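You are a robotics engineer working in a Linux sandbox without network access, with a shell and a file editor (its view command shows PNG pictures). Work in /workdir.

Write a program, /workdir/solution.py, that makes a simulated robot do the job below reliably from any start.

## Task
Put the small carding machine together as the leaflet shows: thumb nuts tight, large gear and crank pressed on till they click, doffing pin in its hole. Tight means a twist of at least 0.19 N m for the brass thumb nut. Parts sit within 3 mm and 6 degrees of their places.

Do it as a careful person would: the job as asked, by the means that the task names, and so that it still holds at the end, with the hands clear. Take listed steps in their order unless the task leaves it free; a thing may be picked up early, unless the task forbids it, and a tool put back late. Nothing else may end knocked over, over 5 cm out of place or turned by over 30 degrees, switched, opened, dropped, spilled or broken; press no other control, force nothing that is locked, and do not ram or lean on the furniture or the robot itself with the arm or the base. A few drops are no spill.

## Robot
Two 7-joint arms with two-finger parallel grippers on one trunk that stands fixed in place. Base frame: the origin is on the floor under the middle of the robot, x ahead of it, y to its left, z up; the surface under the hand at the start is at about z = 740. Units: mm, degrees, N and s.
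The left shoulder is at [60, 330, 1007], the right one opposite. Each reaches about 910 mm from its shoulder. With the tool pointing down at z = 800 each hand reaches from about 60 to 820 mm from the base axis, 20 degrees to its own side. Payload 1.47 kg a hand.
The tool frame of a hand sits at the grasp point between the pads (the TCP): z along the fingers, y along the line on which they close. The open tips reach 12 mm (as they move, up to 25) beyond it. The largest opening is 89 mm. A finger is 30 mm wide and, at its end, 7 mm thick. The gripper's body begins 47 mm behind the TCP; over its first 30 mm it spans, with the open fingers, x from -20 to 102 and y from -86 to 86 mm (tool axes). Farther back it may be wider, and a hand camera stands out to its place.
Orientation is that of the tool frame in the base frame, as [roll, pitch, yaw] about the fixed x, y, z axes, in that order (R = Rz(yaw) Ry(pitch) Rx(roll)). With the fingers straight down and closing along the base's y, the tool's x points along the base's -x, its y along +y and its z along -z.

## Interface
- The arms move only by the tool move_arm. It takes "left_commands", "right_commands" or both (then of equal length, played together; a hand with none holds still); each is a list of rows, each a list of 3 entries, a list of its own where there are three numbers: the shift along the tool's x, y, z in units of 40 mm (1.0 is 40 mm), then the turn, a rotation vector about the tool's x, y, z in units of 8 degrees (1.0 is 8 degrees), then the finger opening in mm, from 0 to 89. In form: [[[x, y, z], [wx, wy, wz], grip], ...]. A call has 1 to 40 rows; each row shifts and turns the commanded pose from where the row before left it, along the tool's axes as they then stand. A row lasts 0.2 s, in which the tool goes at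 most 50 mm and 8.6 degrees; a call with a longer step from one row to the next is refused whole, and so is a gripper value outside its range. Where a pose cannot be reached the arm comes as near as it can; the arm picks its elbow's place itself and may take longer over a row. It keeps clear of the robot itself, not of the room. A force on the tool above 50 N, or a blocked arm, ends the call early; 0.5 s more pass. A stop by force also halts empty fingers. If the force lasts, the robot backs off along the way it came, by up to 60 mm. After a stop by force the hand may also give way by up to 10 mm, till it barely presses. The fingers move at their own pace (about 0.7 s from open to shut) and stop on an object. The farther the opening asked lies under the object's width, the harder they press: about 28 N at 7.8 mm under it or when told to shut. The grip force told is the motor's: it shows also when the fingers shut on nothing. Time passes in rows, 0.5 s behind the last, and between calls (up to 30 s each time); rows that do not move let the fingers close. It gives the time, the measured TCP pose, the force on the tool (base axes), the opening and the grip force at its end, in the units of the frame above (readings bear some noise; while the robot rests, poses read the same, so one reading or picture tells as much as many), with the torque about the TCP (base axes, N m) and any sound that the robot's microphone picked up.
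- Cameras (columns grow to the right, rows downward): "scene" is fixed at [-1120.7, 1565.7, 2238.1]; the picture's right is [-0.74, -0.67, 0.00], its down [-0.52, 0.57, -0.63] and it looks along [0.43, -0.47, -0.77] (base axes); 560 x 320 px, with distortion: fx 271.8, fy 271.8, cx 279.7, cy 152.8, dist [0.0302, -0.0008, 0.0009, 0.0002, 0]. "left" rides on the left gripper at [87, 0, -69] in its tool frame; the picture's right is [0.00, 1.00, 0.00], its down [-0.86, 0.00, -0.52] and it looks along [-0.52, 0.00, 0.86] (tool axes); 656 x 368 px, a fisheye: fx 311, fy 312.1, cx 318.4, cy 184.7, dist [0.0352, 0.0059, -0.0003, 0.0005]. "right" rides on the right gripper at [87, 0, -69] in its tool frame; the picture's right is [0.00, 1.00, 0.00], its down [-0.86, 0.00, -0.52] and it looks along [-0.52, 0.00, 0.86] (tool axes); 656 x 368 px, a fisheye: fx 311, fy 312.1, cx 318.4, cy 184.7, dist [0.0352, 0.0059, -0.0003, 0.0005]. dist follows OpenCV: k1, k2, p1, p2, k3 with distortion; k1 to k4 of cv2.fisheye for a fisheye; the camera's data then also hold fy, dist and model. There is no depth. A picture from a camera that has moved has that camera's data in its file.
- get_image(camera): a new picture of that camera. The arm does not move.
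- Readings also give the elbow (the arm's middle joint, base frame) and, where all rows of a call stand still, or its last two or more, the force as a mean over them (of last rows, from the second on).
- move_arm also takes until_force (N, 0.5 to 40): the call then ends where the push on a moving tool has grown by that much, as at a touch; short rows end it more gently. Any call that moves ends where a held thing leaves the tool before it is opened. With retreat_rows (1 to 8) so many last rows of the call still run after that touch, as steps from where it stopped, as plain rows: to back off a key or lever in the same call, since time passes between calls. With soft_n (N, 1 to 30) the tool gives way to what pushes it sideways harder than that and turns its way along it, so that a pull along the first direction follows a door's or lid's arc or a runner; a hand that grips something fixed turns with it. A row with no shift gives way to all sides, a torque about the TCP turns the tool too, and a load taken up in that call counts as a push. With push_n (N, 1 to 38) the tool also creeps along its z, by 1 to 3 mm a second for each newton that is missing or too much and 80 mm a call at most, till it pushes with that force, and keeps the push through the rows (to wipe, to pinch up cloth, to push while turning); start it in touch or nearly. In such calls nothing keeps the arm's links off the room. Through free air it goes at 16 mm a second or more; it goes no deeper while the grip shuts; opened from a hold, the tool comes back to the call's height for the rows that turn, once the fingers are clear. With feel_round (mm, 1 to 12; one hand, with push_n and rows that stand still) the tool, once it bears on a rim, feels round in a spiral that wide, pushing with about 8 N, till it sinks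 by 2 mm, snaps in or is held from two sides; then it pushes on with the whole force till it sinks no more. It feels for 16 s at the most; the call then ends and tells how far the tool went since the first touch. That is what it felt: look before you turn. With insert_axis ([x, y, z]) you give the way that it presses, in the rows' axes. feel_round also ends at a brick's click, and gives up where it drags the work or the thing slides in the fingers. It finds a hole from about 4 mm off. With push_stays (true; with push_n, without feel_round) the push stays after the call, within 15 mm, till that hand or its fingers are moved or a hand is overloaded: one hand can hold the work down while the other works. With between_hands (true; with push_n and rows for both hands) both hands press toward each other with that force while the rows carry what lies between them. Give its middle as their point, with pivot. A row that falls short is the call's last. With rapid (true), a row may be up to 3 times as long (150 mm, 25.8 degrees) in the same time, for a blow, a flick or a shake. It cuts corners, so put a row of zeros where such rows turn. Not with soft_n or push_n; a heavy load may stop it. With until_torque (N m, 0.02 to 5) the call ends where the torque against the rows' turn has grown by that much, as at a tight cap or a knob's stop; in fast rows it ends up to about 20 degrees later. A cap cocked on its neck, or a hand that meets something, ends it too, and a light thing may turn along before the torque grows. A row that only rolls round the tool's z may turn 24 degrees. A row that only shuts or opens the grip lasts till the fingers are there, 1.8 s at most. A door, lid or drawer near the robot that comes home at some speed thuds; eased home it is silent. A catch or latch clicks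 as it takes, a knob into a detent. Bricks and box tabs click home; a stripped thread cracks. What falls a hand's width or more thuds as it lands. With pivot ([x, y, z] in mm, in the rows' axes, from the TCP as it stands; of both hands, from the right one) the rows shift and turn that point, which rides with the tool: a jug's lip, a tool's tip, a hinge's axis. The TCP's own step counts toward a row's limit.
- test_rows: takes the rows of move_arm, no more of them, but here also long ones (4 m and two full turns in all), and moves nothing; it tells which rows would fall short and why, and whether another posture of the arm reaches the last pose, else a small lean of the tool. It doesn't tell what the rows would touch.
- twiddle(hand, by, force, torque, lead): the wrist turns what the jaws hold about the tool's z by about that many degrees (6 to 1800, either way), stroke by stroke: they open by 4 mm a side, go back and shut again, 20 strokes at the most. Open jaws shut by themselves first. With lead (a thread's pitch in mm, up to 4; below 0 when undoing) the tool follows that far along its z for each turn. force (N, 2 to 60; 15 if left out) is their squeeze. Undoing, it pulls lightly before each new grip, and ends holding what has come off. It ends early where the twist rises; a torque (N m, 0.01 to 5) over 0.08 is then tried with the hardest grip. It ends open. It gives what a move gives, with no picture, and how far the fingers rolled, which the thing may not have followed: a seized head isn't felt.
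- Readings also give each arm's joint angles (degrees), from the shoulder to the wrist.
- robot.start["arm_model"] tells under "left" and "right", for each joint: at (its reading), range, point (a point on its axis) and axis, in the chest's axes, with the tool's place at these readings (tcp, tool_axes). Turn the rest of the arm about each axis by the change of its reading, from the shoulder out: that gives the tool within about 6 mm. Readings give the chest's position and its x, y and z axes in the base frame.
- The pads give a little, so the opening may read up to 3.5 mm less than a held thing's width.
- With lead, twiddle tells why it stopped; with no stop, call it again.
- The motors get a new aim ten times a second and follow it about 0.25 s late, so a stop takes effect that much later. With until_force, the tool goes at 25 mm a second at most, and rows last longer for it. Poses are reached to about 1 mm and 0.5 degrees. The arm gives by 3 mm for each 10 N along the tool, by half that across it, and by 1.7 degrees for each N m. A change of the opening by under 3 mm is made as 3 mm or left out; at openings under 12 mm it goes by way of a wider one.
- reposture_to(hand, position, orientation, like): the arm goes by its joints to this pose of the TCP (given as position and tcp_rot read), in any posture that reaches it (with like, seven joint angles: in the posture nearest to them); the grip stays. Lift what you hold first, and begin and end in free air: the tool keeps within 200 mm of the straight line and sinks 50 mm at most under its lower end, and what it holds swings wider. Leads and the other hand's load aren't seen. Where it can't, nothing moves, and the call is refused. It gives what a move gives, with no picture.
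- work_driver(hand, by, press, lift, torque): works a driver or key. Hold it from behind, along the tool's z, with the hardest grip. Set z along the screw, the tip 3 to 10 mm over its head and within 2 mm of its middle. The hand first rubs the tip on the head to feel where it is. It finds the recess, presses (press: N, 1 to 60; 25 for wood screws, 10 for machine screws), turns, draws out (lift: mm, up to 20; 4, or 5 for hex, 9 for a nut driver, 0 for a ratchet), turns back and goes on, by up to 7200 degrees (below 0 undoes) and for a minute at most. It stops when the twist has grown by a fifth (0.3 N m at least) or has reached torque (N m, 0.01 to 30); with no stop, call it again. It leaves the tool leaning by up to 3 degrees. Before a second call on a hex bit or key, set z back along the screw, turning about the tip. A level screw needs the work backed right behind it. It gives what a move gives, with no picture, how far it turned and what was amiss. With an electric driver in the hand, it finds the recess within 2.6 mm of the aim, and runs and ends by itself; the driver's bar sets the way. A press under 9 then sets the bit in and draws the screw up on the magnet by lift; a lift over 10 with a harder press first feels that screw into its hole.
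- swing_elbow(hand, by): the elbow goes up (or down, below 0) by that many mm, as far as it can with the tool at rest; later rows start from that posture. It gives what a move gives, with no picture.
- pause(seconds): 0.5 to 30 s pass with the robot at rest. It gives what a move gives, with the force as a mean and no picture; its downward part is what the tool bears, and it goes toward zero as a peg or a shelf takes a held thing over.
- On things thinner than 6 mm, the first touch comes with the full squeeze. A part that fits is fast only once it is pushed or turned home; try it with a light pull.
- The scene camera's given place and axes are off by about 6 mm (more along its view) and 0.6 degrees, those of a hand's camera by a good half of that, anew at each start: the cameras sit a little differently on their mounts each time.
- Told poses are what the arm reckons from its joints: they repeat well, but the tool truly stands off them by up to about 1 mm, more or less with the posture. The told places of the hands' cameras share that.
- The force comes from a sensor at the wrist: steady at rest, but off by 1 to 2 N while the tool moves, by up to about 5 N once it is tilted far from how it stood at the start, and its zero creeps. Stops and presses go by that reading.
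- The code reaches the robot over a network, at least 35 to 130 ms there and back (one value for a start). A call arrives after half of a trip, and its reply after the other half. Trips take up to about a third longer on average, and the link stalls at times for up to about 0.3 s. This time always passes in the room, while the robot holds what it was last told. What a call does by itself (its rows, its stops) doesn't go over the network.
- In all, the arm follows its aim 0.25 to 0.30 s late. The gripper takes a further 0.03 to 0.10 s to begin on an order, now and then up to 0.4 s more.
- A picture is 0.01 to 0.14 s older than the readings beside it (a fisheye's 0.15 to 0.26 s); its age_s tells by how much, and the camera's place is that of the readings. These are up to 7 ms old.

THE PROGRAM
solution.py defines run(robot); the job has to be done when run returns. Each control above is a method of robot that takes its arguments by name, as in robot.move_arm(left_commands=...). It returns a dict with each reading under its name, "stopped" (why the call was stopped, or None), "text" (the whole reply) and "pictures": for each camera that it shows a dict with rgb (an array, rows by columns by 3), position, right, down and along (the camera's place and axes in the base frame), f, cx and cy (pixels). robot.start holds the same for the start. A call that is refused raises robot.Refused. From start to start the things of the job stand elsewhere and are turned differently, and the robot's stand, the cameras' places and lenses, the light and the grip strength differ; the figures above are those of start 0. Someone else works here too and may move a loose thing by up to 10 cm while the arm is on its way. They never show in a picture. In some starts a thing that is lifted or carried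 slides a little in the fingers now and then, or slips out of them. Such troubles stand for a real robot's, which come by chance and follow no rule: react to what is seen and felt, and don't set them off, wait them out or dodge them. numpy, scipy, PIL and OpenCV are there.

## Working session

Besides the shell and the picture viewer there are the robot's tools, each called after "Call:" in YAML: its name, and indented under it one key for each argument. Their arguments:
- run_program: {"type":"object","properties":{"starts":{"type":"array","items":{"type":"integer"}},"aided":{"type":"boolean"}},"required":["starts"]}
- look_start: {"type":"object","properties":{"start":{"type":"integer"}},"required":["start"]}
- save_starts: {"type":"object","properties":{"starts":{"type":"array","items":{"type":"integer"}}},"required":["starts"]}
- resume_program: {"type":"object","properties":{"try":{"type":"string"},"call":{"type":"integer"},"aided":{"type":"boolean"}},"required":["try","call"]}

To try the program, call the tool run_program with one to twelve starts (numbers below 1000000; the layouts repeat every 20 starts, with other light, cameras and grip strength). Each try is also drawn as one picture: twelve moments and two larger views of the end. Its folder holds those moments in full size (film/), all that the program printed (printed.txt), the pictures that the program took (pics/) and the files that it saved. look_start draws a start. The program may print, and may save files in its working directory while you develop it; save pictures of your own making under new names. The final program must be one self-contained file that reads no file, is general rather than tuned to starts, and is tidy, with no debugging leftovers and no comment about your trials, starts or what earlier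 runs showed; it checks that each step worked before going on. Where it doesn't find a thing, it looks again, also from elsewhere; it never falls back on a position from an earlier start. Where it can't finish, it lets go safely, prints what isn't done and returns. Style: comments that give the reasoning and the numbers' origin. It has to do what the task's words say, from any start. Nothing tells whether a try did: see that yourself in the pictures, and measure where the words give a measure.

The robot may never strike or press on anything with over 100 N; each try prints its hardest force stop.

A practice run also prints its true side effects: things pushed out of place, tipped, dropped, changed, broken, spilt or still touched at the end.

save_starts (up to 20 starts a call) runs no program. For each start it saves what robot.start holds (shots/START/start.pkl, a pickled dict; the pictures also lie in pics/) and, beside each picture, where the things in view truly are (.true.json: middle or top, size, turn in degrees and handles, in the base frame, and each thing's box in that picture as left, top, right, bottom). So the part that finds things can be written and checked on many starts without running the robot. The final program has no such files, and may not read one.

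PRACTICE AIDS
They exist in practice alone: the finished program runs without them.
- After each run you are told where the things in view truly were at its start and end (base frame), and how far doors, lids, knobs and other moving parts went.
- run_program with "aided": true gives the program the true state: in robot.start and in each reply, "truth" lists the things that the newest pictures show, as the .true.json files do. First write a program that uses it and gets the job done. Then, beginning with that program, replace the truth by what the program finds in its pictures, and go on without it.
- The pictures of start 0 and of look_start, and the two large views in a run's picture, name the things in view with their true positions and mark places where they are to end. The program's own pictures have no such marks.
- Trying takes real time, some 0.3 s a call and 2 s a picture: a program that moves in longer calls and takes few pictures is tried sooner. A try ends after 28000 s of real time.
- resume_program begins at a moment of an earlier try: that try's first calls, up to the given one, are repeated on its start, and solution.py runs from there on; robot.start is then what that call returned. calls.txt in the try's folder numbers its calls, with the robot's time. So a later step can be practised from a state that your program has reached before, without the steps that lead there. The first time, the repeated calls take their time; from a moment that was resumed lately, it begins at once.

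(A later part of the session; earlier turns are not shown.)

```bash
cd /workdir; cat src/35_search.py src/40_room.py src/45_grasps.py
```

```text
# ----------------------------------------------------------------------------
# Searching for things: their paint in a plan view gives guesses, their edges decide.
# ----------------------------------------------------------------------------

def bare_table(pictures, grid):
    """From 0 to 1, whether some picture shows the table's green at each point of the grid."""
    return np.minimum(sum(p.shows_of(grid) * p.sample(p.project(grid), p.looks_like(GREEN)) for p in pictures), 1)


def stencil(shape, T, cell, blur):
    """Weights for a plan view, about the shape's middle: plus on its outline from above, minus on a
    band round it that starts beyond the view's blur."""
    half = int((shape.radius + 2 * blur + 6) / cell) + 1
    grid = plan_grid((-half * cell,) * 2, ((half + 0.5) * cell,) * 2, cell, -500) + apply(T, shape.middle)
    covered = shape.hides(apply(inverse(T), grid.reshape(-1, 3)), apply(inverse(T), 1e6 * Z)).reshape(grid.shape[:2])
    away = cv2.distanceTransform(np.uint8(~covered), cv2.DIST_L2, 3) * cell
    band = (away > blur) & (away < 2 * blur + 2 + cell)
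    return np.float32(covered / covered.sum() - band / band.sum())


def guesses(kind, rest, pictures, low, high, others):
    """Likely poses of a thing that lies in this way between the corners low and high, the best first."""
    cell = np.clip(kind.painted.radius / 25, 2, 5)
    weights = stencil(kind.painted, rest, cell, 3 if kind.paint else 12)
    heights = apply(rest, kind.painted.skin)[:, 2]
    around = (kind.period or 1) if abs(rest[2, 2]) > 0.99 else 360
    found = []
    for floor in TABLE + np.array(kind.floors):
        if kind.paint:  # upper faces are lit and show the paint best
            grid = plan_grid(low, high, cell, floor + 0.75 * heights.max() + 0.25 * heights.min())
            view = np.float32(plan_view(pictures, kind.paint, grid, others))
            for other in others:
                view[other.shape.distance(apply(inverse(other.T), grid.reshape(-1, 3))).reshape(view.shape) < 2] = 0
        else:
            grid = plan_grid(low, high, cell, floor)
            view = np.float32(1 - bare_table(pictures, grid))
        # Steps of yaw that move the thing's ends by 8 mm leave less than the edge fit can make up.
        for yaw in np.linspace(0, around, int(np.radians(around) * kind.shape.radius / 8) + 1, endpoint=False):
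            spin = cv2.getRotationMatrix2D((len(weights) // 2,) * 2, yaw, 1)
            score = cv2.filter2D(view, -1, cv2.warpAffine(weights, spin, weights.shape), borderType=cv2.BORDER_REPLICATE)
            peaks = (score == cv2.dilate(score, np.ones((9, 9)))) & (score > max(0.02, 0.2 * score.max()))
            found += [(value, x, y, floor, yaw) for value, (x, y, _) in zip(score[peaks], grid[peaks])]
    centred = moved(rest, -apply(rest, kind.painted.middle) * (1, 1, 0))
    return (standing(*guess[1:]) @ centred for guess in sorted(found, reverse=True))


def best_views(pictures, point, others, count):
    """The pictures that show a point from nearest."""
    seeing = [p for p in pictures if p.inside(p.project(point), 15) and p.shows(point[None], others)[0]]
    return sorted(seeing, key=lambda p: np.linalg.norm(p.eye - point))[:count]


def paint_share(kind, T, pictures, others=()):
    """How much of what the thing would show of its painted part has that paint."""
    found = [np.zeros(1)]
    for picture in pictures:
        points = apply(T, kind.painted.skin[::1 + len(kind.painted.skin) // 300])
        points = points[picture.shows(points, [Thing(kind.shape, T), *others])]
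        if len(points):
            found.append(picture.sample(picture.project(points)[None], picture.looks_like(kind.paint))[0])
    return np.concatenate(found).mean()


def worth(kind, T, pictures, others):
    """How well the pictures bear out this pose, by its edges and its paint."""
    edges = agreement(kind.shape, T, pictures, others)
    if kind.telling:
        edges = 0.7 * edges + 0.3 * agreement(kind.telling, T, pictures, [*others, Thing(kind.painted, T)])
    return edges * (0.5 + 0.5 * paint_share(kind, T, pictures, others)) if kind.paint else edges


def settle(kind, T, pictures, others):
    """Fit a thing from a rough guess: paint tells least along a thing's length, and a turn may
    move its ends by some 6 mm. Trays and the frame stand flat on the table."""
    size = kind.shape.high - kind.shape.low
    turns = np.minimum(np.degrees(12 / np.sqrt(size @ size - size ** 2)), 15)
    slack = np.r_[3 + 0.06 * size, turns] if kind.paint else np.r_[5, 5, 0, 0, 0, turns[2]]
    return fit(kind.shape, T, pictures, slack, T @ pose(kind.shape.middle), others)


def candidates(kind, rest, pictures, low, high, others):
    """Things fitted from the best guesses, each with its worth."""
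    tried = []
    for T in guesses(kind, rest, pictures, low, high, others):
        if not any(np.less(kind.deviation(T, U), (10, np.degrees(13 / kind.shape.radius))).all() for U in tried):
            tried.append(T)
            views = best_views(pictures, apply(T, kind.shape.middle), (), 4 if kind.paint else 6)
            T = settle(kind, T, views, others)
            # What one picture alone shows may be any other thing at another depth.
            yield Thing(kind.shape, T, kind, worth(kind, T, views, others) * min(1, 0.3 + 0.35 * len(views)))


def overlaps(thing, other):
    return (clearance(thing.shape, thing.T, [other], 0) < -3
            or np.mean(other.shape.distance(apply(inverse(other.T) @ thing.T, thing.shape.skin[::5])) < 1) > 0.45)


def search(kind, count, pictures, low, high, others):
    """So many things of a kind, as far as there are any between the corners low and high: those
    that the pictures bear out best and that lie neither in each other nor in the others."""
    def preference(thing):
        # A plain underside matches the outline as well as the top does, so it has to win clearly.
        return thing.worth * (1.15 if angle_between(thing.T[2, :3], kind.rests[0][2, :3]) < 60 else 1)

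    pool, found = [], []
    for rest in kind.rests:
        for tries, new in enumerate(itertools.islice(candidates(kind, rest, pictures, low, high, others), 28 + 4 * count)):
            if not any(overlaps(new, other) for other in others):
                pool.append(new)
            found = []
            for thing in sorted(pool, key=preference, reverse=True):
                if len(found) < count and all(np.linalg.norm((thing.middle - other.middle)[:2]) > 12
                                              and not overlaps(thing, other) for other in found):
                    found.append(thing)
            if tries > 2 + count and len(found) == count and all(thing.worth > kind.sure for thing in found):
                return found
    return found
# ----------------------------------------------------------------------------
# The room: the table, the walls or shelves beside it, and the leaflet at its back.
# ----------------------------------------------------------------------------

class Room:
    LEAFLET_LEAN, LEAFLET_TOP = 0.4, TABLE + 285  # to be safe: it leans back by 0.58 and is 265 high

    def __init__(self, pictures, things):
        grid = plan_grid((150, -950), (1150, 950), 5, TABLE)
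        bare = cv2.morphologyEx(np.uint8(bare_table(pictures, grid) > 0.5), cv2.MORPH_OPEN, np.ones((4, 4)))
        _, labels, stats, _ = cv2.connectedComponentsWithStats(bare)
        bare = (bare > 0) & (stats[labels, cv2.CC_STAT_AREA] > 600)
        self.low, self.high = grid[bare].min(0)[:2], grid[bare].max(0)[:2]

        # The leaflet is the largest patch that is neither bare nor near the trays or the frame.
        points = grid.reshape(-1, 3)
        unknown = ~bare.ravel() & (self.inset(points) > 10)
        for thing in things:
            unknown &= thing.shape.distance(apply(inverse(thing.T), points)) > 15
        unknown = cv2.morphologyEx(np.uint8(unknown).reshape(bare.shape), cv2.MORPH_OPEN, np.ones((9, 9)))
        count, labels, stats, _ = cv2.connectedComponentsWithStats(unknown)
        leaflet = labels == 1 + np.argmax(stats[1:, cv2.CC_STAT_AREA]) if count > 1 else unknown > 0
        # Its foot, as an x for each y, widened by 20 mm to either side.
        self.ys = grid[0, :, 1]
        self.foot = cv2.erode(np.float32(np.where(leaflet, grid[..., 0], 2000).min(0)), np.ones((9, 1))).ravel()

    def inset(self, points):
        """How far within the table's edges points lie."""
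        return np.minimum(points[..., :2] - self.low, self.high - points[..., :2]).min(-1)

    def before_leaflet(self, points):
        foot = np.interp(points[..., 1], self.ys, self.foot) + self.LEAFLET_LEAN * (points[..., 2] - TABLE)
        return np.maximum(foot - points[..., 0], points[..., 2] - self.LEAFLET_TOP)

    def space(self, points):
        """How far points keep from the leaflet and from the walls, which may stand right at the table's sides."""
        y = points[..., 1]
        return np.minimum(np.minimum(y - self.low[1], self.high[1] - y), self.before_leaflet(points))
# ----------------------------------------------------------------------------
# How the parts can be held, and where they go.
# ----------------------------------------------------------------------------

# T: the tool in the part's frame; width: the part's between the pads; cost: how much worse it is
# than the best one; final: whether the part can be built in when held so.
Grasp = collections.namedtuple("Grasp", "T width cost final")


def grasps(point, across, toward, width, depth, final=(), spins=(0, 180), slides=(0, -9, 9), cost=0, pitches=None):
    """Grasps of a point, with the pads closing across and the fingers pointing toward, their tips so
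    deep beyond it. They may be spun about the fingers' direction, pitched about the closing line and
    slid along the pads' width. final lists the pitches fit for building in, the best first."""
    start = pose(point, np.array([np.cross(across, toward), across, toward]).T)
    best = final[0] if final else 0
    return [Grasp(start @ turn(Z, spin) @ turn(Y, pitch) @ shift(slide, 0, depth - finger_tip(width)), width,
                  cost + min(abs(pitch - best), 60) / 15 + abs(slide) / 5, pitch in final)
            for spin in spins for pitch in pitches or {*final, *range(-180, 180, 15)} for slide in slides]


def by_the_shaft(at, rolls, final):
    return [grasp for roll in rolls for grasp in grasps(
        (0, 0, at), apply(turn(Z, roll), X), apply(turn(Z, roll), -Y), 7.6, 8, final, slides=[0],
        cost=abs(abs(roll) - abs(rolls[0])) / 10, pitches=[0])]


ROUND = range(0, 360, 15)
UPRIGHT_OR_LYING = (0, -15, 15, -45, 45, -60, 60)  # posts and pin can't be stood on the table to be gripped anew
HUB_PITCHES = (-10, -15, -20)  # keep the wrist off the table while a gear goes on sideways
GRASPS = {
    "block": grasps((0, 0, 15), Y, -Z, 24.8, 5, [0]) + grasps((0, 0, 13), X, -Z, 31.8, 4, cost=1)
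    + grasps((0, 0, 11), Z, Y, 22, 4, cost=1),
    "pan": grasps((-47.6, 0, 24), X, -Z, 2.8, 10, [0]),
    # The drum is wider than the hand opens. Its weight would twist its shaft between upright pads;
    # with the hand rolled, it bears on their faces instead.
    "drum": by_the_shaft(92, (50, -50, 45, -45, 55, -55, 40, -40), [0]),
    # Next to the drum there is no room for fingers round the roller.
    "roller": by_the_shaft(91, (15, -15, 0, 30, -30), [0]) + grasps((0, 0, 0), X, -Y, 42.9, 8, pitches=[0]),
    "rail": [grasp for x in (-27, 27) for grasp in grasps((x, 0, 9), Y, -Z, 17.6, 3, [0], slides=[0])]
    + [grasp for x in (-118, -90, -60, 0, 60, 90, 118) for across, toward, width in ((Y, -Z, 17.6), (Z, Y, 12))
       for grasp in grasps((x, 0, 6), across, toward, width, 2, slides=[0], cost=abs(x) / 40, pitches=[0, 180])],
    "nut": grasps((0, 0, 12.3), Y, -Z, 26, 4.3, [0], ROUND),
    "small gear": grasps((0, 0, 14.5), Y, -Z, 21.2, 3.1, HUB_PITCHES, ROUND, [0])
    + grasps((0, 0, 5), Y, -Z, 37, 2.5, spins=range(0, 360, 30), cost=2),
    "large gear": grasps((0, 0, 20), Y, -Z, 25.4, 8, HUB_PITCHES, ROUND, [0]),
    "crank": grasps((0, 0, 10), Y, -Z, 23.6, 4.5, HUB_PITCHES, [0], [0])
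    + grasps((52, 0, 42), Y, -Z, 16, 4, spins=range(0, 360, 30), cost=1),
    "post": grasps((0, 0, 52), Y, -Z, 13.8, 6, UPRIGHT_OR_LYING, ROUND),
    "brush": grasps((0, 0, 19.5), X, -Z, 22, 5.5, [0], slides=(0, -15, 15)) + grasps((0, 0, 19.5), Z, X, 24, 5, cost=2),
    "pin": grasps((0, 0, 98), Y, -Z, 16.5, 7, UPRIGHT_OR_LYING, ROUND)}
FRAME_GRASPS = grasps((-51.5, 0, 40), X, -Z, 17, 11, slides=[0], pitches=[0])

# T: the part's place in the frame; way: the direction it comes from; lead: how far out it may first
# touch; stop: how far out it is let go; push: the force that takes it home, if it is felt in.
Seat = collections.namedtuple("Seat", "name T lead stop push way", defaults=(0, 0, Z))
SIDES = (-WALL_Y, WALL_Y)
ALONG_SHAFT = turn(X, 90)
HANGING = ALONG_SHAFT @ turn(Z, -90)
# In the leaflet's order.
SEATS = [
    *[Seat("block", shift(x, y, 62.2), 22, push=10) for x in (DRUM_X, ROLLER_X) for y in SIDES],
    Seat("pan", shift(-97, 0, 50.2), 35),
    Seat("drum", shift(DRUM_X, 0, SHAFT_Z) @ ALONG_SHAFT, 60),
    Seat("roller", shift(ROLLER_X, 0, SHAFT_Z) @ ALONG_SHAFT, 30),
    # The roller is in the inner finger's way, so a rail slides the last bit down its studs by itself.
    *[Seat("rail", shift(20.5, y, WALL_TOP), 21, stop=11) for y in SIDES],
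    # The thread takes a nut 3 mm down its stud.
    *[Seat("nut", shift(x, y, RAIL_TOP), 9, stop=5.8) for x, y in zip(STUDS_X * 2, SIDES + SIDES[::-1])],
    Seat("small gear", shift(DRUM_X, -75, SHAFT_Z) @ HANGING, 33, push=12, way=-Y),
    Seat("large gear", shift(ROLLER_X, -75, SHAFT_Z) @ HANGING, 18, push=20, way=-Y),
    Seat("crank", shift(DRUM_X, -93, SHAFT_Z) @ HANGING, 15, push=20, way=-Y),
    *[Seat("post", shift(DRUM_X, y, RAIL_TOP - 10.5), 10.5, push=8) for y in SIDES],
    Seat("brush", shift(DRUM_X, 0, 132.8), 10),
    Seat("pin", shift(PIN_X, WALL_Y, 28), 56, push=6)]
```

```bash
cd /workdir; cat src/50_arm.py src/60_bench.py
```

```text
# ----------------------------------------------------------------------------
# The arms.
# ----------------------------------------------------------------------------

# From robot.start["arm_model"]: the links' lengths and how far each is bent off its own axis,
# and the wrist joint's place behind the TCP and beside the tool's axis.
UPPER_ARM, UPPER_BEND, FOREARM, FOREARM_BEND = 297.7, np.radians(10.2), 351.2, np.radians(12.7)
HAND_LENGTH, WRIST_OFFSET = 247.0, 76.0

SINK_STEP = 15  # mm a row downward: a stop comes 0.25 s late, and the arm is as stiff as 3 N/mm

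Posture = collections.namedtuple("Posture", "joints elbow wrist")


class Trouble(Exception):
    """A step did not go as it should."""


class Arm:
    def __init__(self, robot, side):
        self.robot, self.side = robot, side
        self.outward = 1 if side == "left" else -1
        self.shoulder = np.array([60.0, 330.0 * self.outward, 1007.0])
        self.mount, self.tint = np.eye(4), None
        self.grip = 89.0
        self.held = None  # the thing in the fingers,
        self.hold = None  # its pose in the tool frame,
        self.grasp = None  # and how it was taken
        self.read(robot.start)

    def read(self, reply):
        def reading(name):
            return reply[f"{self.side}_{name}"]
        self.T = pose(reading("position"), Rotation.from_euler("xyz", reading("tcp_rot"), degrees=True).as_matrix())
        self.force, self.torque = np.array(reading("ft_force")), np.array(reading("wrist_torque"))
        self.width, self.squeeze = reading("width"), reading("grip_force")
        self.joints = np.array(reading("joint angles"))
        self.reply = reply
        if self.held:
            self.held.T = self.T @ self.hold
        return reply["stopped"]

    def posture(self, T):
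        """Joint angles, elbow and wrist for a tool pose, with the elbow upright over the line from
        shoulder to wrist; None beyond reach. The wrist's offset depends on where the forearm
        comes from, hence the few rounds."""
        x, _, z = T[:3, :3].T
        offset = unit(np.cross(z, np.cross(T[:3, 3] - self.shoulder + 300 * Z * z[2], z)))
        for _ in range(5):
            wrist = T[:3, 3] - HAND_LENGTH * z - WRIST_OFFSET * offset
            way = wrist - self.shoulder
            span = np.clip(np.linalg.norm(way), 150, UPPER_ARM + FOREARM - 1)
            slope = np.arccos(unit(way)[2])
            upper = slope - np.arccos((span ** 2 + UPPER_ARM ** 2 - FOREARM ** 2) / (2 * span * UPPER_ARM))
            fore = slope + np.arccos((span ** 2 + FOREARM ** 2 - UPPER_ARM ** 2) / (2 * span * FOREARM)) + FOREARM_BEND
            out = unit(way * (1, 1, 0))
            axis = out * np.sin(fore) + Z * np.cos(fore)
            hinge = unit(np.cross(axis, z))
            offset = np.cross(z, hinge)
        if not 200 < np.linalg.norm(way) < UPPER_ARM + FOREARM - 6:
            return None
        q = np.array([heading(out), np.degrees(upper - UPPER_BEND), 0, np.degrees(fore - upper + UPPER_BEND),
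                      angle_about(axis, np.cross(Z, out), hinge), angle_between(axis, z), angle_about(z, offset, x)])
        q[::2] *= -self.outward
        return Posture(q, self.shoulder + UPPER_ARM * (out * np.sin(upper) + Z * np.cos(upper)), wrist)

    def axes_at(self, q):
        """The tool's orientation at these joint angles."""
        signed = np.where(np.arange(7) % 2, q, -self.outward * np.asarray(q)) + (0, 0, 0, 0, 0, 0, 180)
        return functools.reduce(np.matmul, map(turn, (Z, Y, Z, Y, Z, Y, Z), signed))[:3, :3]

    def path(self, A, B, step, spin):
        """Poses from A to B, at most step and spin apart. Large turns go the way round that the
        last joint allows."""
        distance, angle = gap(A, B)
        a, b = self.posture(A), self.posture(B)
        if a and b and abs(a.joints[6] - b.joints[6]) > 120 and angle > 15:
            half = pose((A[:3, 3] + B[:3, 3]) / 2, self.axes_at((a.joints + b.joints) / 2))
            return self.path(A, half, step, spin) + self.path(half, B, step, spin)
        count = 1 + int(max(distance / step, angle / spin, (A[2, 3] - B[2, 3]) / SINK_STEP))
        return [between(A, B, (k + 1) / count) for k in range(count)]

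    def rows(self, goals, step, spin):
        poses = [self.T]
        for goal in goals:
            poses += self.path(poses[-1], goal, step, spin) + [goal]  # the row of rest keeps corners sharp
        steps = [inverse(A) @ B for A, B in zip(poses, poses[1:])]
        return [[(D[:3, 3] / 40).tolist(), (rotation_vector(D) / 8).tolist(), self.grip] for D in steps]

    def still(self, count=1):
        return [[[0, 0, 0], [0, 0, 0], self.grip]] * count

    def play(self, rows, **options):
        """Run the rows; gives the reason if they were stopped."""
        for first in range(0, len(rows), 40):
            stopped = self.read(self.robot.move_arm(**{f"{self.side}_commands": rows[first:first + 40]}, **options))
            if stopped:
                return stopped
        return None

    def go(self, *goals, step=45, spin=8):
        """Move through free air. Rows add up small errors, so a long way may need a second go."""
        stopped = self.play(self.rows(goals, step, spin))
        if not stopped and 2 < gap(self.T, goals[-1])[0] < 15:
            stopped = self.play(self.rows(goals[-1:], step, spin))
        distance, angle = gap(self.T, goals[-1])
        if stopped or distance > 4 or angle > 3:
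            raise Trouble(f"the {self.side} arm did not get through: {stopped or 'out of reach'}")

    def straighten(self, T):
        """Go to T by the joints, so as to arrive with the elbow upright."""
        angles = Rotation.from_matrix(T[:3, :3]).as_euler("xyz", degrees=True)
        self.read(self.robot.reposture_to(hand=self.side, position=T[:3, 3].tolist(), orientation=angles.tolist(),
                                          like=self.posture(T).joints.tolist()))

    def raise_elbow(self):
        """The arm lets its elbow drift sideways, toward the wall too; the third joint shows it."""
        if abs(self.joints[2]) > 30:
            self.read(self.robot.swing_elbow(hand=self.side, by=150))

    def creep(self, goal, force=4, step=3):
        """Move gently till the goal or a touch; tells whether it touched."""
        return bool(self.play(self.rows([goal], step, 2), until_force=force))

    def jaws(self, width):
        self.grip = float(np.clip(width, 0, 89))
        self.play(self.still(2))

    def rest(self, seconds=0.5):
        self.read(self.robot.pause(seconds=seconds))

    def look(self):
        data = self.robot.get_image(camera=self.side)["pictures"][self.side]
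        return Picture(data, self.T, self.width, self.mount, self.tint)

    def easy_yaw(self, point):
        """The yaw of a hand that points down at this point with its last joint in the middle."""
        return heading(self.shoulder - point)
# ----------------------------------------------------------------------------
# The bench: what stands where, and planning round it. Costs are in points; one
# point is about as bad as tilting a grasp by 15 degrees.
# ----------------------------------------------------------------------------

NEVER = np.inf
STANDOFF = 45  # from here a grasp is approached with the force watched
HOVER = 25  # a part is looked at this far before it can touch its seat
TRAVEL_ROOM = 12
STEEPEST = 62  # degrees of the tool from upright; beyond, the hand meets the table
JOINT_LIMITS = np.array([165, 108, 180, 172, 165, 165, 166])  # some 10 degrees inside the arm's ranges
JOINT_EASE = np.array([120, 80, 180, 150, 80, 125, 100])  # beyond these the arm starts to swing its elbow

Move = collections.namedtuple("Move", "arm grasp opening goal")


def cheapest(options, further):
    """Of (cost, option) pairs, the option that is cheapest with its further cost added, and that total."""
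    best, least = None, NEVER
    for cost, option in sorted(options, key=lambda pair: pair[0]):
        if cost >= least:
            break
        cost += further(option)
        if cost < least:
            best, least = option, cost
    return best, least


def tilt_of(T):
    return angle_between(T[:3, 2], -Z)


def tightness(room):
    return NEVER if room < 0.5 else 0.7 * max(0, 5 - room)


def release_width(grasp):
    """Clear of the part, and not under the 12 mm that the jaws can go to directly."""
    return max(grasp.width + 6, 12)


class Bench:
    def __init__(self, arms):
        self.arms, self.things, self.frame, self.room = arms, [], None, None
        self.failed = []  # (arm, tool pose) of grasps that came to nothing

    def others(self, *left_out):
        return [thing for thing in self.things if thing not in left_out]

    def loose(self, name):
        return [thing for thing in self.things if thing.kind.name == name and thing.seat is None]

    def move_frame(self, T):
        self.frame.T = T
        for thing in self.things:
            if thing.seat is not None:
                thing.T = T @ thing.seat

    def strain(self, arm, T):
        """The cost of the arm's posture. Wrist and elbow are about 60 and 100 mm thick to the side."""
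        posture = arm.posture(T)
        if (posture is None or (np.abs(posture.joints) > JOINT_LIMITS).any() or posture.joints[5] < 10
                or self.room.space(posture.wrist) < 70 or posture.elbow[1] < self.room.low[1] + 110):
            return NEVER
        stretch = max(0, np.linalg.norm(posture.wrist - arm.shoulder) - 600)
        return (np.maximum(np.abs(posture.joints) - JOINT_EASE, 0).sum() + stretch) / 20

    def space(self, shape, T, obstacles, enough):
        corners = apply(T, shape.corners if len(shape.boxes) else shape.skin[::7])
        return min(clearance(shape, T, obstacles, enough), corners[:, 2].min() - TABLE, self.room.space(corners).min() - 8)

    def hand_room(self, arm, T, opening, obstacles, enough=5):
        hands = [Thing(hand_shape(89), other.T) for other in self.arms if other is not arm]
        return self.space(hand_shape(round(opening)), T, obstacles + hands, enough)

    def travel_room(self, arm, T):
        """The room for the hand, with what it holds, at T."""
        obstacles = self.others(arm.held)
        room = min(self.hand_room(arm, T, width, obstacles, TRAVEL_ROOM)
                   for width in {round(arm.width), round(arm.width if arm.held else arm.grip)})
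        return min(room, self.space(arm.held.shape, T @ arm.hold, obstacles, TRAVEL_ROOM)) if arm.held else room

    def route(self, arm, goal):
        """Waypoints to the goal: straight if there is room, else over the top, and no higher than
        needed, as what slips should not fall far."""
        def raised(T, z):
            inward = unit((arm.shoulder - T[:3, 3]) * (1, 1, 0))
            poses = [moved(T, Z * (z - T[2, 3]) + back * inward) for back in (0, 30, 60, 100, -40)]
            return next((P for P in poses if self.strain(arm, P) < NEVER), poses[0])

        needed = min(self.travel_room(arm, arm.T), self.travel_room(arm, goal)) - 1
        level = max(arm.T[2, 3], goal[2, 3])
        for via in [[]] + [[raised(arm.T, z), raised(goal, z)] for z in level + np.array([0, 30, 60, 100, 150, 210, 280])]:
            poses = [T for A, B in zip([arm.T, *via], [*via, goal]) for T in arm.path(A, B, 15, 8)]
            if all(arm.posture(T) for T in poses[1:]) and all(self.travel_room(arm, T) >= needed for T in poses):
                return [*via, goal]
        raise Trouble(f"no way for the {arm.side} arm")

    def viewpoint(self, arm, point, yaw, height):
        """A pose with the tool about so high over a point and the camera looking at it along yaw."""
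        inward = unit((arm.shoulder - point) * (1, 1, 0))
        options = [(up / 40 + abs(back) / 30 + abs(turned) / 12, down(*point + back * inward + Z * (height + up), yaw + turned))
                   for up in (0, 30, 60, 100, 150) for back in (0, 40, 80, 130, 200, -40, -80) for turned in (0, -20, 20, -45, 45)]
        T, _ = cheapest(options, lambda T: self.strain(arm, T) + (self.travel_room(arm, T) < TRAVEL_ROOM and NEVER))
        if T is None:
            raise Trouble(f"the {arm.side} arm finds no place to look from")
        return T

    def plan(self, thing, goals, arms, way, lead, final):
        """The cheapest move that takes a thing to one of the goals, which it nears by lead from the
        direction way; and its cost."""
        obstacles = self.others(thing)
        strains, puts = {}, {}

        def remembered(memory, arm, T, compute):
            key = arm, (T.round(2) + 0).tobytes()
            if key not in memory:
                memory[key] = compute()
            return memory[key]

        def put_strain(arm, T):
            return remembered(strains, arm, T, lambda: NEVER if tilt_of(T) > STEEPEST and not final else max(
                self.strain(arm, T), self.strain(arm, moved(T, way * (lead + HOVER)))))

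        def put_cost(move):
            T = move.goal @ move.grasp.T
            return remembered(puts, move.arm, T, lambda: tightness(min(
                self.hand_room(move.arm, P, release_width(move.grasp), obstacles)
                for P in (T, moved(T, way * lead / 2), T @ shift(0, 0, -20)))))

        @functools.cache
        def pick_cost(arm, index, opening):
            T = thing.T @ grasp_list[index].T
            return tightness(min(self.hand_room(arm, T @ shift(0, 0, -back), opening, obstacles + [thing])
                                 for back in (0, STANDOFF / 2, STANDOFF)))

        grasp_list, options = GRASPS[thing.kind.name], []
        for (index, grasp), arm in itertools.product(enumerate(grasp_list), arms):
            T = thing.T @ grasp.T
            if grasp.final < final or tilt_of(T) > STEEPEST:
                continue
            cost = grasp.cost + tilt_of(T) / 30 + max(self.strain(arm, T), self.strain(arm, T @ shift(0, 0, -STANDOFF)))
            cost += 4 * sum(who is arm and np.less(gap(T, P), (8, 20)).all() for who, P in self.failed)
            if cost < NEVER:
                options += [(cost + (12 - slack) / 6 + put_strain(arm, goal @ grasp.T),
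                             (index, Move(arm, grasp, grasp.width + slack, goal))) for goal in goals for slack in (12, 6)]

        def further(option):
            index, move = option
            cost = pick_cost(move.arm, index, move.opening)
            return cost + put_cost(move) if cost < NEVER else NEVER

        best, cost = cheapest(options, further)
        return best and best[1], cost

    def plan_direct(self, thing, seat, arms):
        """The move that takes a thing to its seat in one grasp, and its cost."""
        F = self.frame.T
        goals = [F @ pose(seat.way * seat.stop) @ seat.T @ twin for twin in thing.kind.twins]
        return self.plan(thing, goals, arms, F[:3, :3] @ seat.way, seat.lead - seat.stop, True)

    def plan_regrasp(self, thing, seat, arms):
        """A move that lays a thing on a free spot, from where it can be taken to its seat; or, if it
        is upside down, at least on its side."""
        kind, builders = thing.kind, [arm for arm in self.arms if self.reaches(arm, apply(self.frame.T, seat.T[:3, 3]), 715)]
        spots = self.free_spots(thing, builders)
        upside_down = angle_between(thing.T[2, :3], kind.rests[0][2, :3]) > 100
        for rest in [kind.rests[0]] + [R for R in kind.rests[1:] if upside_down and abs(R[2, 2]) < 0.1]:
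            centred = moved(rest, -apply(rest, kind.shape.middle) * (1, 1, 0))
            goals = [standing(*spot, yaw) @ centred for spot in spots for yaw in range(0, 360, 30)]
            goals = [T for T in goals if clearance(kind.shape, T, self.others(thing), 15) >= 15
                     and self.room.inset(apply(T, kind.shape.corners)).min() > 25]
            for _ in range(5):
                move, _ = self.plan(thing, goals, arms, Z, 10, False)
                if move is None:
                    break
                if rest is not kind.rests[0] or self.plan_direct(Thing(kind.shape, move.goal, kind), seat, builders)[0]:
                    return move
                goals = [T for T in goals if not np.less(kind.deviation(T, move.goal), (10, 40)).all()]
        return None

    @staticmethod
    def reaches(arm, point, limit=670):
        return 230 < np.linalg.norm((point - arm.shoulder)[:2]) < limit

    def distances(self, above, obstacles):
        """A function that tells how far points lie, in plan, from whatever stands higher than above."""
        cell, low = 2.5, self.room.low - 300
        free = np.ones(np.int32((self.room.high + 300 - low) / cell), np.uint8)

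        def cells(points):
            index = np.clip(np.int32((points[..., :2] - low) / cell), 0, np.array(free.shape) - 1)
            return index[..., 0], index[..., 1]

        for thing in obstacles:
            points = apply(thing.T, thing.shape.skin)
            free[cells(points[points[:, 2] > TABLE + above])] = 0
        away = cv2.distanceTransform(free, cv2.DIST_L2, 5) * cell
        return lambda points: away[cells(points)]

    def free_spots(self, thing, arms):
        """A few points of the table with room for a hand, near the thing and in reach of one of these arms."""
        grid = plan_grid(self.room.low, (760, self.room.high[1]), 20, TABLE).reshape(-1, 3)
        room = np.minimum.reduce([self.distances(0, self.others(thing))(grid), self.room.inset(grid) - 15,
                                  self.room.space(grid) - 70])
        spots = []
        for point in sorted(grid[room > 42], key=lambda point: np.linalg.norm(point - thing.middle)):
            if (len(spots) < 8 and any(self.reaches(arm, point) for arm in arms)
                    and all(np.linalg.norm(point - spot) > 70 for spot in spots)):
                spots.append(point)
        return spots
```

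```bash
cd /workdir; ls dev tmp runs; cat dev/build.py dev/debug.py dev/lib.py dev/par.sh; cat tmp/p.py tmp/g.py
```

```text
dev:
armx.py
ba.py
base.py
build.py
cam.py
debug.py
e1.py
e2.py
e3.py
e4.py
e5.py
e6.py
e7.py
e8.py
lib.py
par.sh
s1.py
s2.py
x.py

runs:
002_start1
003_start0
004_start0
005_start14
006_start14
007_start14
008_start14
009_start14
010_start14
011_start14
012_start14
013_start14
014_start14
015_start14
016_start14
017_start20
017_start21
017_start22
017_start23
017_start24
017_start25
017_start26
017_start27
017_start28
017_start29
018_start30
018_start31
018_start32
018_start33
018_start34
018_start35
018_start36
018_start37
018_start38
018_start39
019_start45
019_start48

tmp:
a.png
b.png
c.png
cal.pkl
cal.py
col.pkl
col.py
f1.py
f2.py
f3.py
f4.py
f5.py
f6.py
fm.pkl
found0.pkl
found1.pkl
found10.pkl
found11.pkl
found12.pkl
found13.pkl
found14.pkl
found15.pkl
found16.pkl
found17.pkl
found18.pkl
found19.pkl
found2.pkl
found3.pkl
found4.pkl
found5.pkl
found6.pkl
found7.pkl
found8.pkl
found9.pkl
g.py
m0.png
m1.png
m14.pkl
m2.png
m3.png
m4.png
mont.py
o1
o2
p.py
prof
prof.py
s14.pkl
s3.py
v.py
"""build.py [--final] [--from RUNDIR CALL] extra.py..."""
import sys,glob,pickle,base64,zlib,os
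os.chdir('/workdir'); a=sys.argv[1:]
src=''.join(open(f).read().rstrip('\n')+'\n\n\n' for f in sorted(glob.glob('src/*.py')))
if a[:1]==['--final']: out=src.rstrip('\n')+'\n'
else:
    out=src
    if a[:1]==['--from']:
        d=glob.glob(f'runs/{a[1]}*')[0]
        out+=f"_N0={a[2]}\n_STATE='{base64.b64encode(zlib.compress(open(f'{d}/state_{a[2]}.pkl','rb').read())).decode()}'\n"; a=a[3:]
    else: out+='_STATE=None\n'
    out+=open('dev/debug.py').read()+''.join(open(f).read() for f in a)
compile(out,'s','exec'); open('solution.py','w').write(out); print(len(out.split('\n')),'lines')
# ---- development only ----
import pickle as _pk, base64 as _b64, time as _time, zlib as _zl, traceback as _tb
_LOG=open('log.txt','w'); _PICS=open('pics.stream','wb'); _N=[globals().get('_N0',0)]; _NP=[0]
def _f(x):
    if isinstance(x,np.ndarray) and x.shape==(4,4): return f'<{np.round(x[:3,3],1).tolist()} hx{heading(x[:3,0]):.1f} z{np.round(x[:3,2],3).tolist()}>'
    if isinstance(x,(np.ndarray,float,np.floating)): return np.round(x,2).tolist()
    return x
def log(*a): print(' '.join(str(_f(x)) for x in a).replace(', ',','),file=_LOG,flush=True)
class _Spy:
    def __init__(s,robot): s._r=robot; s.start=robot.start; s.Refused=robot.Refused
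    def __getattr__(s,name):
        def call(**k):
            _N[0]+=1
            try: r=getattr(s._r,name)(**k)
            except s.Refused as e: log(f'  #{_N[0]} {name} REFUSED',e); raise
            side=k.get('hand') or k.get('camera') or ('right' if 'right_commands' in k and 'left_commands' not in k else 'left' if 'left_commands' in k else getattr(s,'_side') if '_side' in s.__dict__ else 'left')
            s._side=side
            opts={a:(len(b) if 'commands' in a else _f(b)) for a,b in k.items() if a not in('hand','camera')}
            extra=[l for l in r['text'].split('\n') if l and not l.startswith(('left_','right_','chest','t:','stops so far')) and 'joints allow' not in l]
            if name in('get_image',): log(f'  #{_N[0]} image {side} P{_NP[0]}')
            elif side+'_position' in r: log(f'  #{_N[0]} t{r["t"]:.0f} {side[0]} {name[:5]}',*[f'{a[:7]}={b}' for a,b in opts.items()],r[side+'_position'],r[side+'_tcp_rot'],'F',r[side+'_ft_force'],'M',r[side+'_wrist_torque'],'w',r[side+'_width'],r[side+'_grip_force'],'q',[round(q) for q in r[side+'_joint angles']],'ely',round(r[side+'_elbow'][1]),*[e.replace('stopped in row','STOP').replace('the force on the tool changed by as much as was asked; the commanded pose now lies on the row','touch').replace("'s line, as far along as the tool got",'')[:260] for e in extra])
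            else: log(f'  #{_N[0]} {name}',*extra)
            return r
        return call
_look=Arm.look
def _spylook(s):
    data=s.robot.get_image(camera=s.side)['pictures'][s.side]; c=dict(data); c['rgb']=cv2.imencode('.png',data['rgb'])[1]
    c.update(tcp=(s.T[:3,3],s.T[:3,:3]),hand=s.side,width=s.width,mount=s.mount,tint=s.tint,call=_N[0],things=[(t.name,t.T) for t in getattr(_JOB[0],'things',[])] if _JOB else [])
    _pk.dump(c,_PICS); _PICS.flush(); p=Picture(data,s.T,s.width,s.mount,s.tint); p.number=_NP[0]; _NP[0]+=1
    return p
Arm.look=_spylook
_JOB=[]
def _shapes(): return {k:v for k,v in globals().items() if isinstance(v,Shape)}
def checkpoint(job,tag):
    names={id(v):k for k,v in _shapes().items()}
    st=dict(things=[(t.name,names.get(id(t.shape)),t.T,{k:v for k,v in t.__dict__.items() if k not in('name','shape','T') and isinstance(v,(int,float,bool,str,np.ndarray,type(None)))}) for t in job.things],
        arms={a.side:dict(mount=a.mount,grip=a.grip,hold=a.hold,held=job.things.index(a.held) if a.held else None) for a in (job.left,job.right)},
        extra={k:v for k,v in job.__dict__.items() if isinstance(v,(int,float,bool,str,np.ndarray,set))},call=_N[0])
    _pk.dump(st,open(f'state_{_N[0]}.pkl','wb')); log(f'== CHECKPOINT {_N[0]} {tag}')
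def restore(job):
    st=_pk.loads(_zl.decompress(_b64.b64decode(_STATE))); job.things=[]
    for n,s,T,d in st['things']:
        t=Thing(n,globals()[s],T); t.__dict__.update(d); job.things.append(t)
    for a in (job.left,job.right):
        d=st['arms'][a.side]; a.mount,a.grip,a.hold=d['mount'],d['grip'],d['hold']; a.held=None if d['held'] is None else job.things[d['held']]
    job.__dict__.update(st['extra'])
import glob,pickle,sys,os
os.chdir('/workdir')
_src=''.join(open(f).read() for f in sorted(glob.glob('/workdir/src/*.py')))
exec(compile(_src,'all','exec'))
def overlay(pic,items,crop=None,zoom=3,others=(),size=None):
    im=np.clip(pic.rgb,0,255).astype(np.uint8)[:,:,::-1]; pts=[]
    for sh,T in items: pts.append(pic.outline(sh,T,others)[2])
    allp=np.concatenate(pts)
    if crop is None:
        c=pic.project(apply(items[0][1],items[0][0].middle)) if not len(allp) else (allp.min(0)+allp.max(0))/2
        h=30 if not len(allp) else (allp.max(0)-allp.min(0)).max()/2+8
        crop=(c[0]-h,c[1]-h,2*h,2*h)
    if size: zoom=size/crop[2]
    M=np.array([[zoom,0,-crop[0]*zoom],[0,zoom,-crop[1]*zoom]],float)
    im=cv2.warpAffine(im,M,(int(round(crop[2]*zoom)),int(round(crop[3]*zoom))),flags=cv2.INTER_CUBIC)
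    for k,p in enumerate(pts):
        for u,v in (p-crop[:2])*zoom: cv2.circle(im,(int(u*16),int(v*16)),12,[(255,255,0),(255,0,255),(0,255,0)][k%3],-1,cv2.LINE_AA,4)
    return im
def sheet(ims,name,cols=4):
    h=max(i.shape[0] for i in ims); w=max(i.shape[1] for i in ims); rows=-(-len(ims)//cols)
    out=np.zeros((rows*h,cols*w,3),np.uint8)
    for k,i in enumerate(ims): out[k//cols*h:k//cols*h+i.shape[0],k%cols*w:k%cols*w+i.shape[1]]=i
    cv2.imwrite(name,out)
def survey(path,mounts=None):
    return [Picture(c,pose(*c['tcp']),c['width'],np.eye(4) if mounts is None else mounts[c['hand']]) for c in pickle.load(open(path,'rb'))]
def dimfit(make,dims,Ts,pics,sig,mount=None,reaches=(8,6,4,3,3,2,2,1.5,1.5),others=(),dsig=3):
    """joint fit of named dims, poses of several instances (in own frame, prior sig) and maybe the mount"""
    names=list(dims); d0=np.array([dims[n] for n in names],float); nd=len(names); x=np.zeros(nd+6*len(Ts)+6)
    prior=np.concatenate([np.full(nd,float(dsig)),np.tile(sig,len(Ts)),[20,20,20,3,3,3] if mount is not None else np.full(6,1e-6)]).astype(float)
    M0=[inverse(p.told)@p.camera for p in pics] if mount is None else [mount]*len(pics)
    mk=lambda v: make(**dict(zip(names,v)))
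    for reach in reaches:
        sh=mk(d0+x[:nd]); shs=[mk(d0+x[:nd]+1e-4*np.eye(nd)[k]) for k in range(nd)]; H=np.diag(1/prior**2); g=-x/prior**2; res=[]
        for p,m in zip(pics,M0):
            p.remount(m@nudge(x[-6:]))
            for i,T0 in enumerate(Ts):
                o=nd+6*i; T=T0@nudge(x[o:o+6]); rows,P,uv,n=p.outline(sh,T,others)
                if not len(P): continue
                off,st=p.find_edges(uv,n,reach); J=np.zeros((len(P),len(x))); e=apply(inverse(T),p.eye)
                f=lambda q:((q-uv)*n).sum(1)/1e-4
                for k in range(nd):
                    E=shs[k].outline(e)
                    if len(E)==len(sh.outline(e)): J[:,k]=f(p.project(apply(T,E[rows,:3])))
                for k in range(6):
                    dx=1e-4*np.eye(6)[k]
                    J[:,o+k]=f(p.project(apply(T0@nudge(x[o:o+6]+dx),P))); J[:,k-6]=f(p.project(apply(T,P),p.told@m@nudge(x[-6:]+dx)))
                w=np.minimum(st/15,1)**2/(1+(off/(reach/3))**2)/0.5**2
                H+=J.T@(J*w[:,None]); g+=J.T@(w*off); res.append(off[st>10])
        x+=np.linalg.solve(H,g)
    for p,m in zip(pics,M0): p.remount(m@nudge(x[-6:]))
    sd=np.sqrt(np.diag(np.linalg.inv(H)))
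    print(' '.join(f'{n}={v:.1f}'+('?' if s>0.3 else '') for n,v,s in zip(names,d0+x[:nd],sd)),'| med',np.round(np.median(abs(np.concatenate(res))),2))
    Ts=[T@nudge(x[nd+6*i:nd+6*i+6]) for i,T in enumerate(Ts)]
    for T in Ts: print('   ',np.round(T[:3,3],1),np.round(heading(T[:3,0]),1),np.round(angle_between(T[:3,2],Z),1))
    if mount is not None: mount=mount@nudge(x[-6:]); print('mount',np.round(mount[:3,3],2),np.round(rotation_vector(mount),2))
    return dict(zip(names,d0+x[:nd])),Ts,mount
def ortho(p,T,x0,x1,y0,y1,res,grid=10):
    xx,yy=np.meshgrid(np.arange(x0,x1,res),np.arange(y1,y0,-res))
    im=np.clip(p.sample(p.project(apply(T,np.stack([xx,yy,xx*0],-1)))),0,255).astype(np.uint8)[:,:,::-1].copy()
    for x in range(int(np.ceil(x0/grid))*grid,x1,grid):
        u=int(round((x-x0)/res)); cv2.line(im,(u,0),(u,8),(255,255,0),1)
        if x%(2*grid)==0: cv2.putText(im,str(x),(u-8,20),0,0.35,(255,255,0),1)
    for y in range(int(np.ceil(y0/grid))*grid,y1,grid):
        v=int(round((y1-y)/res)); cv2.line(im,(0,v),(8,v),(255,255,0),1)
        if y%(2*grid)==0: cv2.putText(im,str(y),(10,v+4),0,0.35,(255,255,0),1)
    return im
def stream(run):
    d=glob.glob(f'/workdir/runs/{run}*')[0]; f=open(d+'/pics.stream','rb'); out=[]
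    while True:
        try: c=pickle.load(f)
        except EOFError: break
        out.append(c)
    return out
def topic(c,mount=None):
    c=dict(c); c['rgb']=cv2.imdecode(c['rgb'],1); p=Picture(c,pose(*c['tcp']),c['width'],c['mount'] if mount is None else mount,c.get('tint')); p.raw=c['rgb']; p.things=c.get('things'); p.side=c['hand']; return p
np.set_printoptions(suppress=True,precision=2,linewidth=200)
SETS=['017_start%d'%n for n in (20,21,22,23,24)]+['019_start45']+['017_start26','017_start27','019_start48','017_start29']+['018_start%d'%n for n in range(30,40)]
def dataset(i):
    P=[topic(c) for c in stream(SETS[i])[:20]]; d=glob.glob(f'/workdir/runs/{SETS[i]}')[0]
    for s in('left','right'):
        Q=[p for p in P if p.side==s]; t=table_tint(Q[:5 if SETS[i]>'018' else 4])
        for p in Q: p.tint=t
    return [p for p in P if p.side=='left'],[p for p in P if p.side=='right'],pickle.load(open(d+'/truth.pkl','rb'))
KIND=dict(frame=('FRAME',0),block=('BLOCK',0),pan=('PAN',0),roller=('ROLLER',0),drum=('DRUM',0),rail=('RAIL',0),post=('POST',0),gear=('SMALL_GEAR',0),packing=('BRUSH',0),pin=('PIN',0),nut=('NUT',0))
def truth_things(tr):
    out=[]
    for t in tr:
        k=[k for k in KIND if k in t['name']][0]; sh=globals()[KIND[k][0]]; R=turn(Z,t['yaw'])
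        if k in('roller','drum'): R=R@turn(X,90)
        th=Thing(sh,pose(t['centre'])@R@pose(-sh.middle)); th.name=dict(packing='brush',gear='small gear').get(k,k); th.tilt=t['tilt']; out.append(th)
    get=lambda n:[t for t in tr if n in t['name']][0]
    pan,drum=get('pan'),get('drum')
    out.append(Thing(TRAY,standing(*pan['centre'][:2],740,pan['yaw']+90)@shift(-110.4,70.6,0)))
    out.append(Thing(TRAY,standing(*drum['centre'][:2],740,drum['yaw']+90)@shift(-64,58.5,0)))
    out[0].T[2,3]=740; out[-1].name=out[-2].name='tray'
    return out
def calibrated(i):
    L,R,tr=dataset(i); c=pickle.load(open('/workdir/tmp/cal.pkl','rb'))[i]; th=truth_things(tr)
    for t,(n,T) in zip(th,c['things']): t.T=T
    for p in L+R: p.remount(c[p.side])
    return L,R,th
#!/bin/bash
# par.sh script : runs it on the 20 layouts, two at a time
export OMP_NUM_THREADS=1 OPENBLAS_NUM_THREADS=1
python3 $1 0 1 2 3 4 5 6 7 8 9 > tmp/o1 2>&1 & python3 $1 10 11 12 13 14 15 16 17 18 19 > tmp/o2 2>&1; wait; cat tmp/o1 tmp/o2
exec(open('dev/lib.py').read())
import time,types
def bench(i,place=True):
    L,R,th=calibrated(i); n=5 if SETS[i]>'018' else 4
    st=pickle.load(open(f'shots/{i}/start.pkl','rb')); rb=types.SimpleNamespace(start=st)
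    arms=[Arm(rb,'left'),Arm(rb,'right')]
    for a in arms: a.T=down(270,390*a.outward,1120,180)
    b=Bench(arms); b.things=[Thing(KINDS[k].shape,T,KINDS[k]) for k,T in pickle.load(open(f'tmp/found{i}.pkl','rb'))]; b.frame=b.things[0]
    b.room=Room(L[:n]+R[:n],b.things[:3])
    if place: b.frame.T=standing(b.room.low[0]+175,min(20,b.things[1].T[1,3]-130-45-70-20),740,5)
    return b
if __name__=='__main__' and len(sys.argv)>1:
  for i in map(int,sys.argv[1:]):
    b=bench(i); out=[]; t0=time.time()
    for seat in SEATS:
        plans=[(b.plan_direct(t,seat,b.arms),t) for t in b.loose(seat.name)]
        (m,c),t=min(plans,key=lambda p:p[0][1])
        if m: out.append(f'{seat.name[:2]}{m.arm.side[0]}{c:.0f}')
        else:
            t1=time.time(); m=b.plan_regrasp(t,seat,b.arms)
            out.append(f'{seat.name[:2].upper()}[t{angle_between(t.T[2,:3],t.kind.rests[0][2,:3]):.0f}'+(f' {m.arm.side[0]} {tilt_of(t.T@m.grasp.T):.0f}>{tilt_of(m.goal@m.grasp.T):.0f} {m.goal[0,3]:.0f},{m.goal[1,3]:.0f}' if m else ' NONE')+f' {time.time()-t1:.0f}s]')
        t.seat=seat.T; b.move_frame(b.frame.T)
    print(i,' '.join(out),round(time.time()-t0),flush=True)
exec(open('dev/lib.py').read())
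import time
for i in map(int,sys.argv[1:]):
    L,R,th=calibrated(i); out=[]; t0=time.time()
    known=[Thing(t.shape,t.T,KINDS[t.name]) for t in (th[0],th[-2],th[-1])]
    for name,k in list(KINDS.items())[2:]:
        right=name in('drum','roller','crank','large gear','small gear')
        tray=th[-1] if right else th[-2]; P=(R if right else L)
        lo,hi=tray.T[:2,3]-260,tray.T[:2,3]+260; t1=time.time()
        C=search(k,k.count,P,lo,hi,known); known+=C[:k.count]
        ts=[t for t in th if t.name==name]
        def mark(c):
            if len(ts)<k.count: return ''
            d=min((k.deviation(c.T,t.T) for t in ts),key=lambda d:d[0])
            return '' if d[0]<3 and (d[1]<8 or d[0]<3 and any(t.tilt>8 for t in ts)) else f'!{d[0]:.0f}/{d[1]:.0f}'
        out.append(f'{name[:3]} '+','.join(f'{100*c.worth:.0f}'+mark(c) for c in C[:k.count])+(f'({time.time()-t1:.0f}s)' if i==0 else ''))
    pickle.dump([(t.kind.name,t.T) for t in known],open(f'tmp/found{i}.pkl','wb'))
    print(i,' '.join(out),round(time.time()-t0),flush=True)
```

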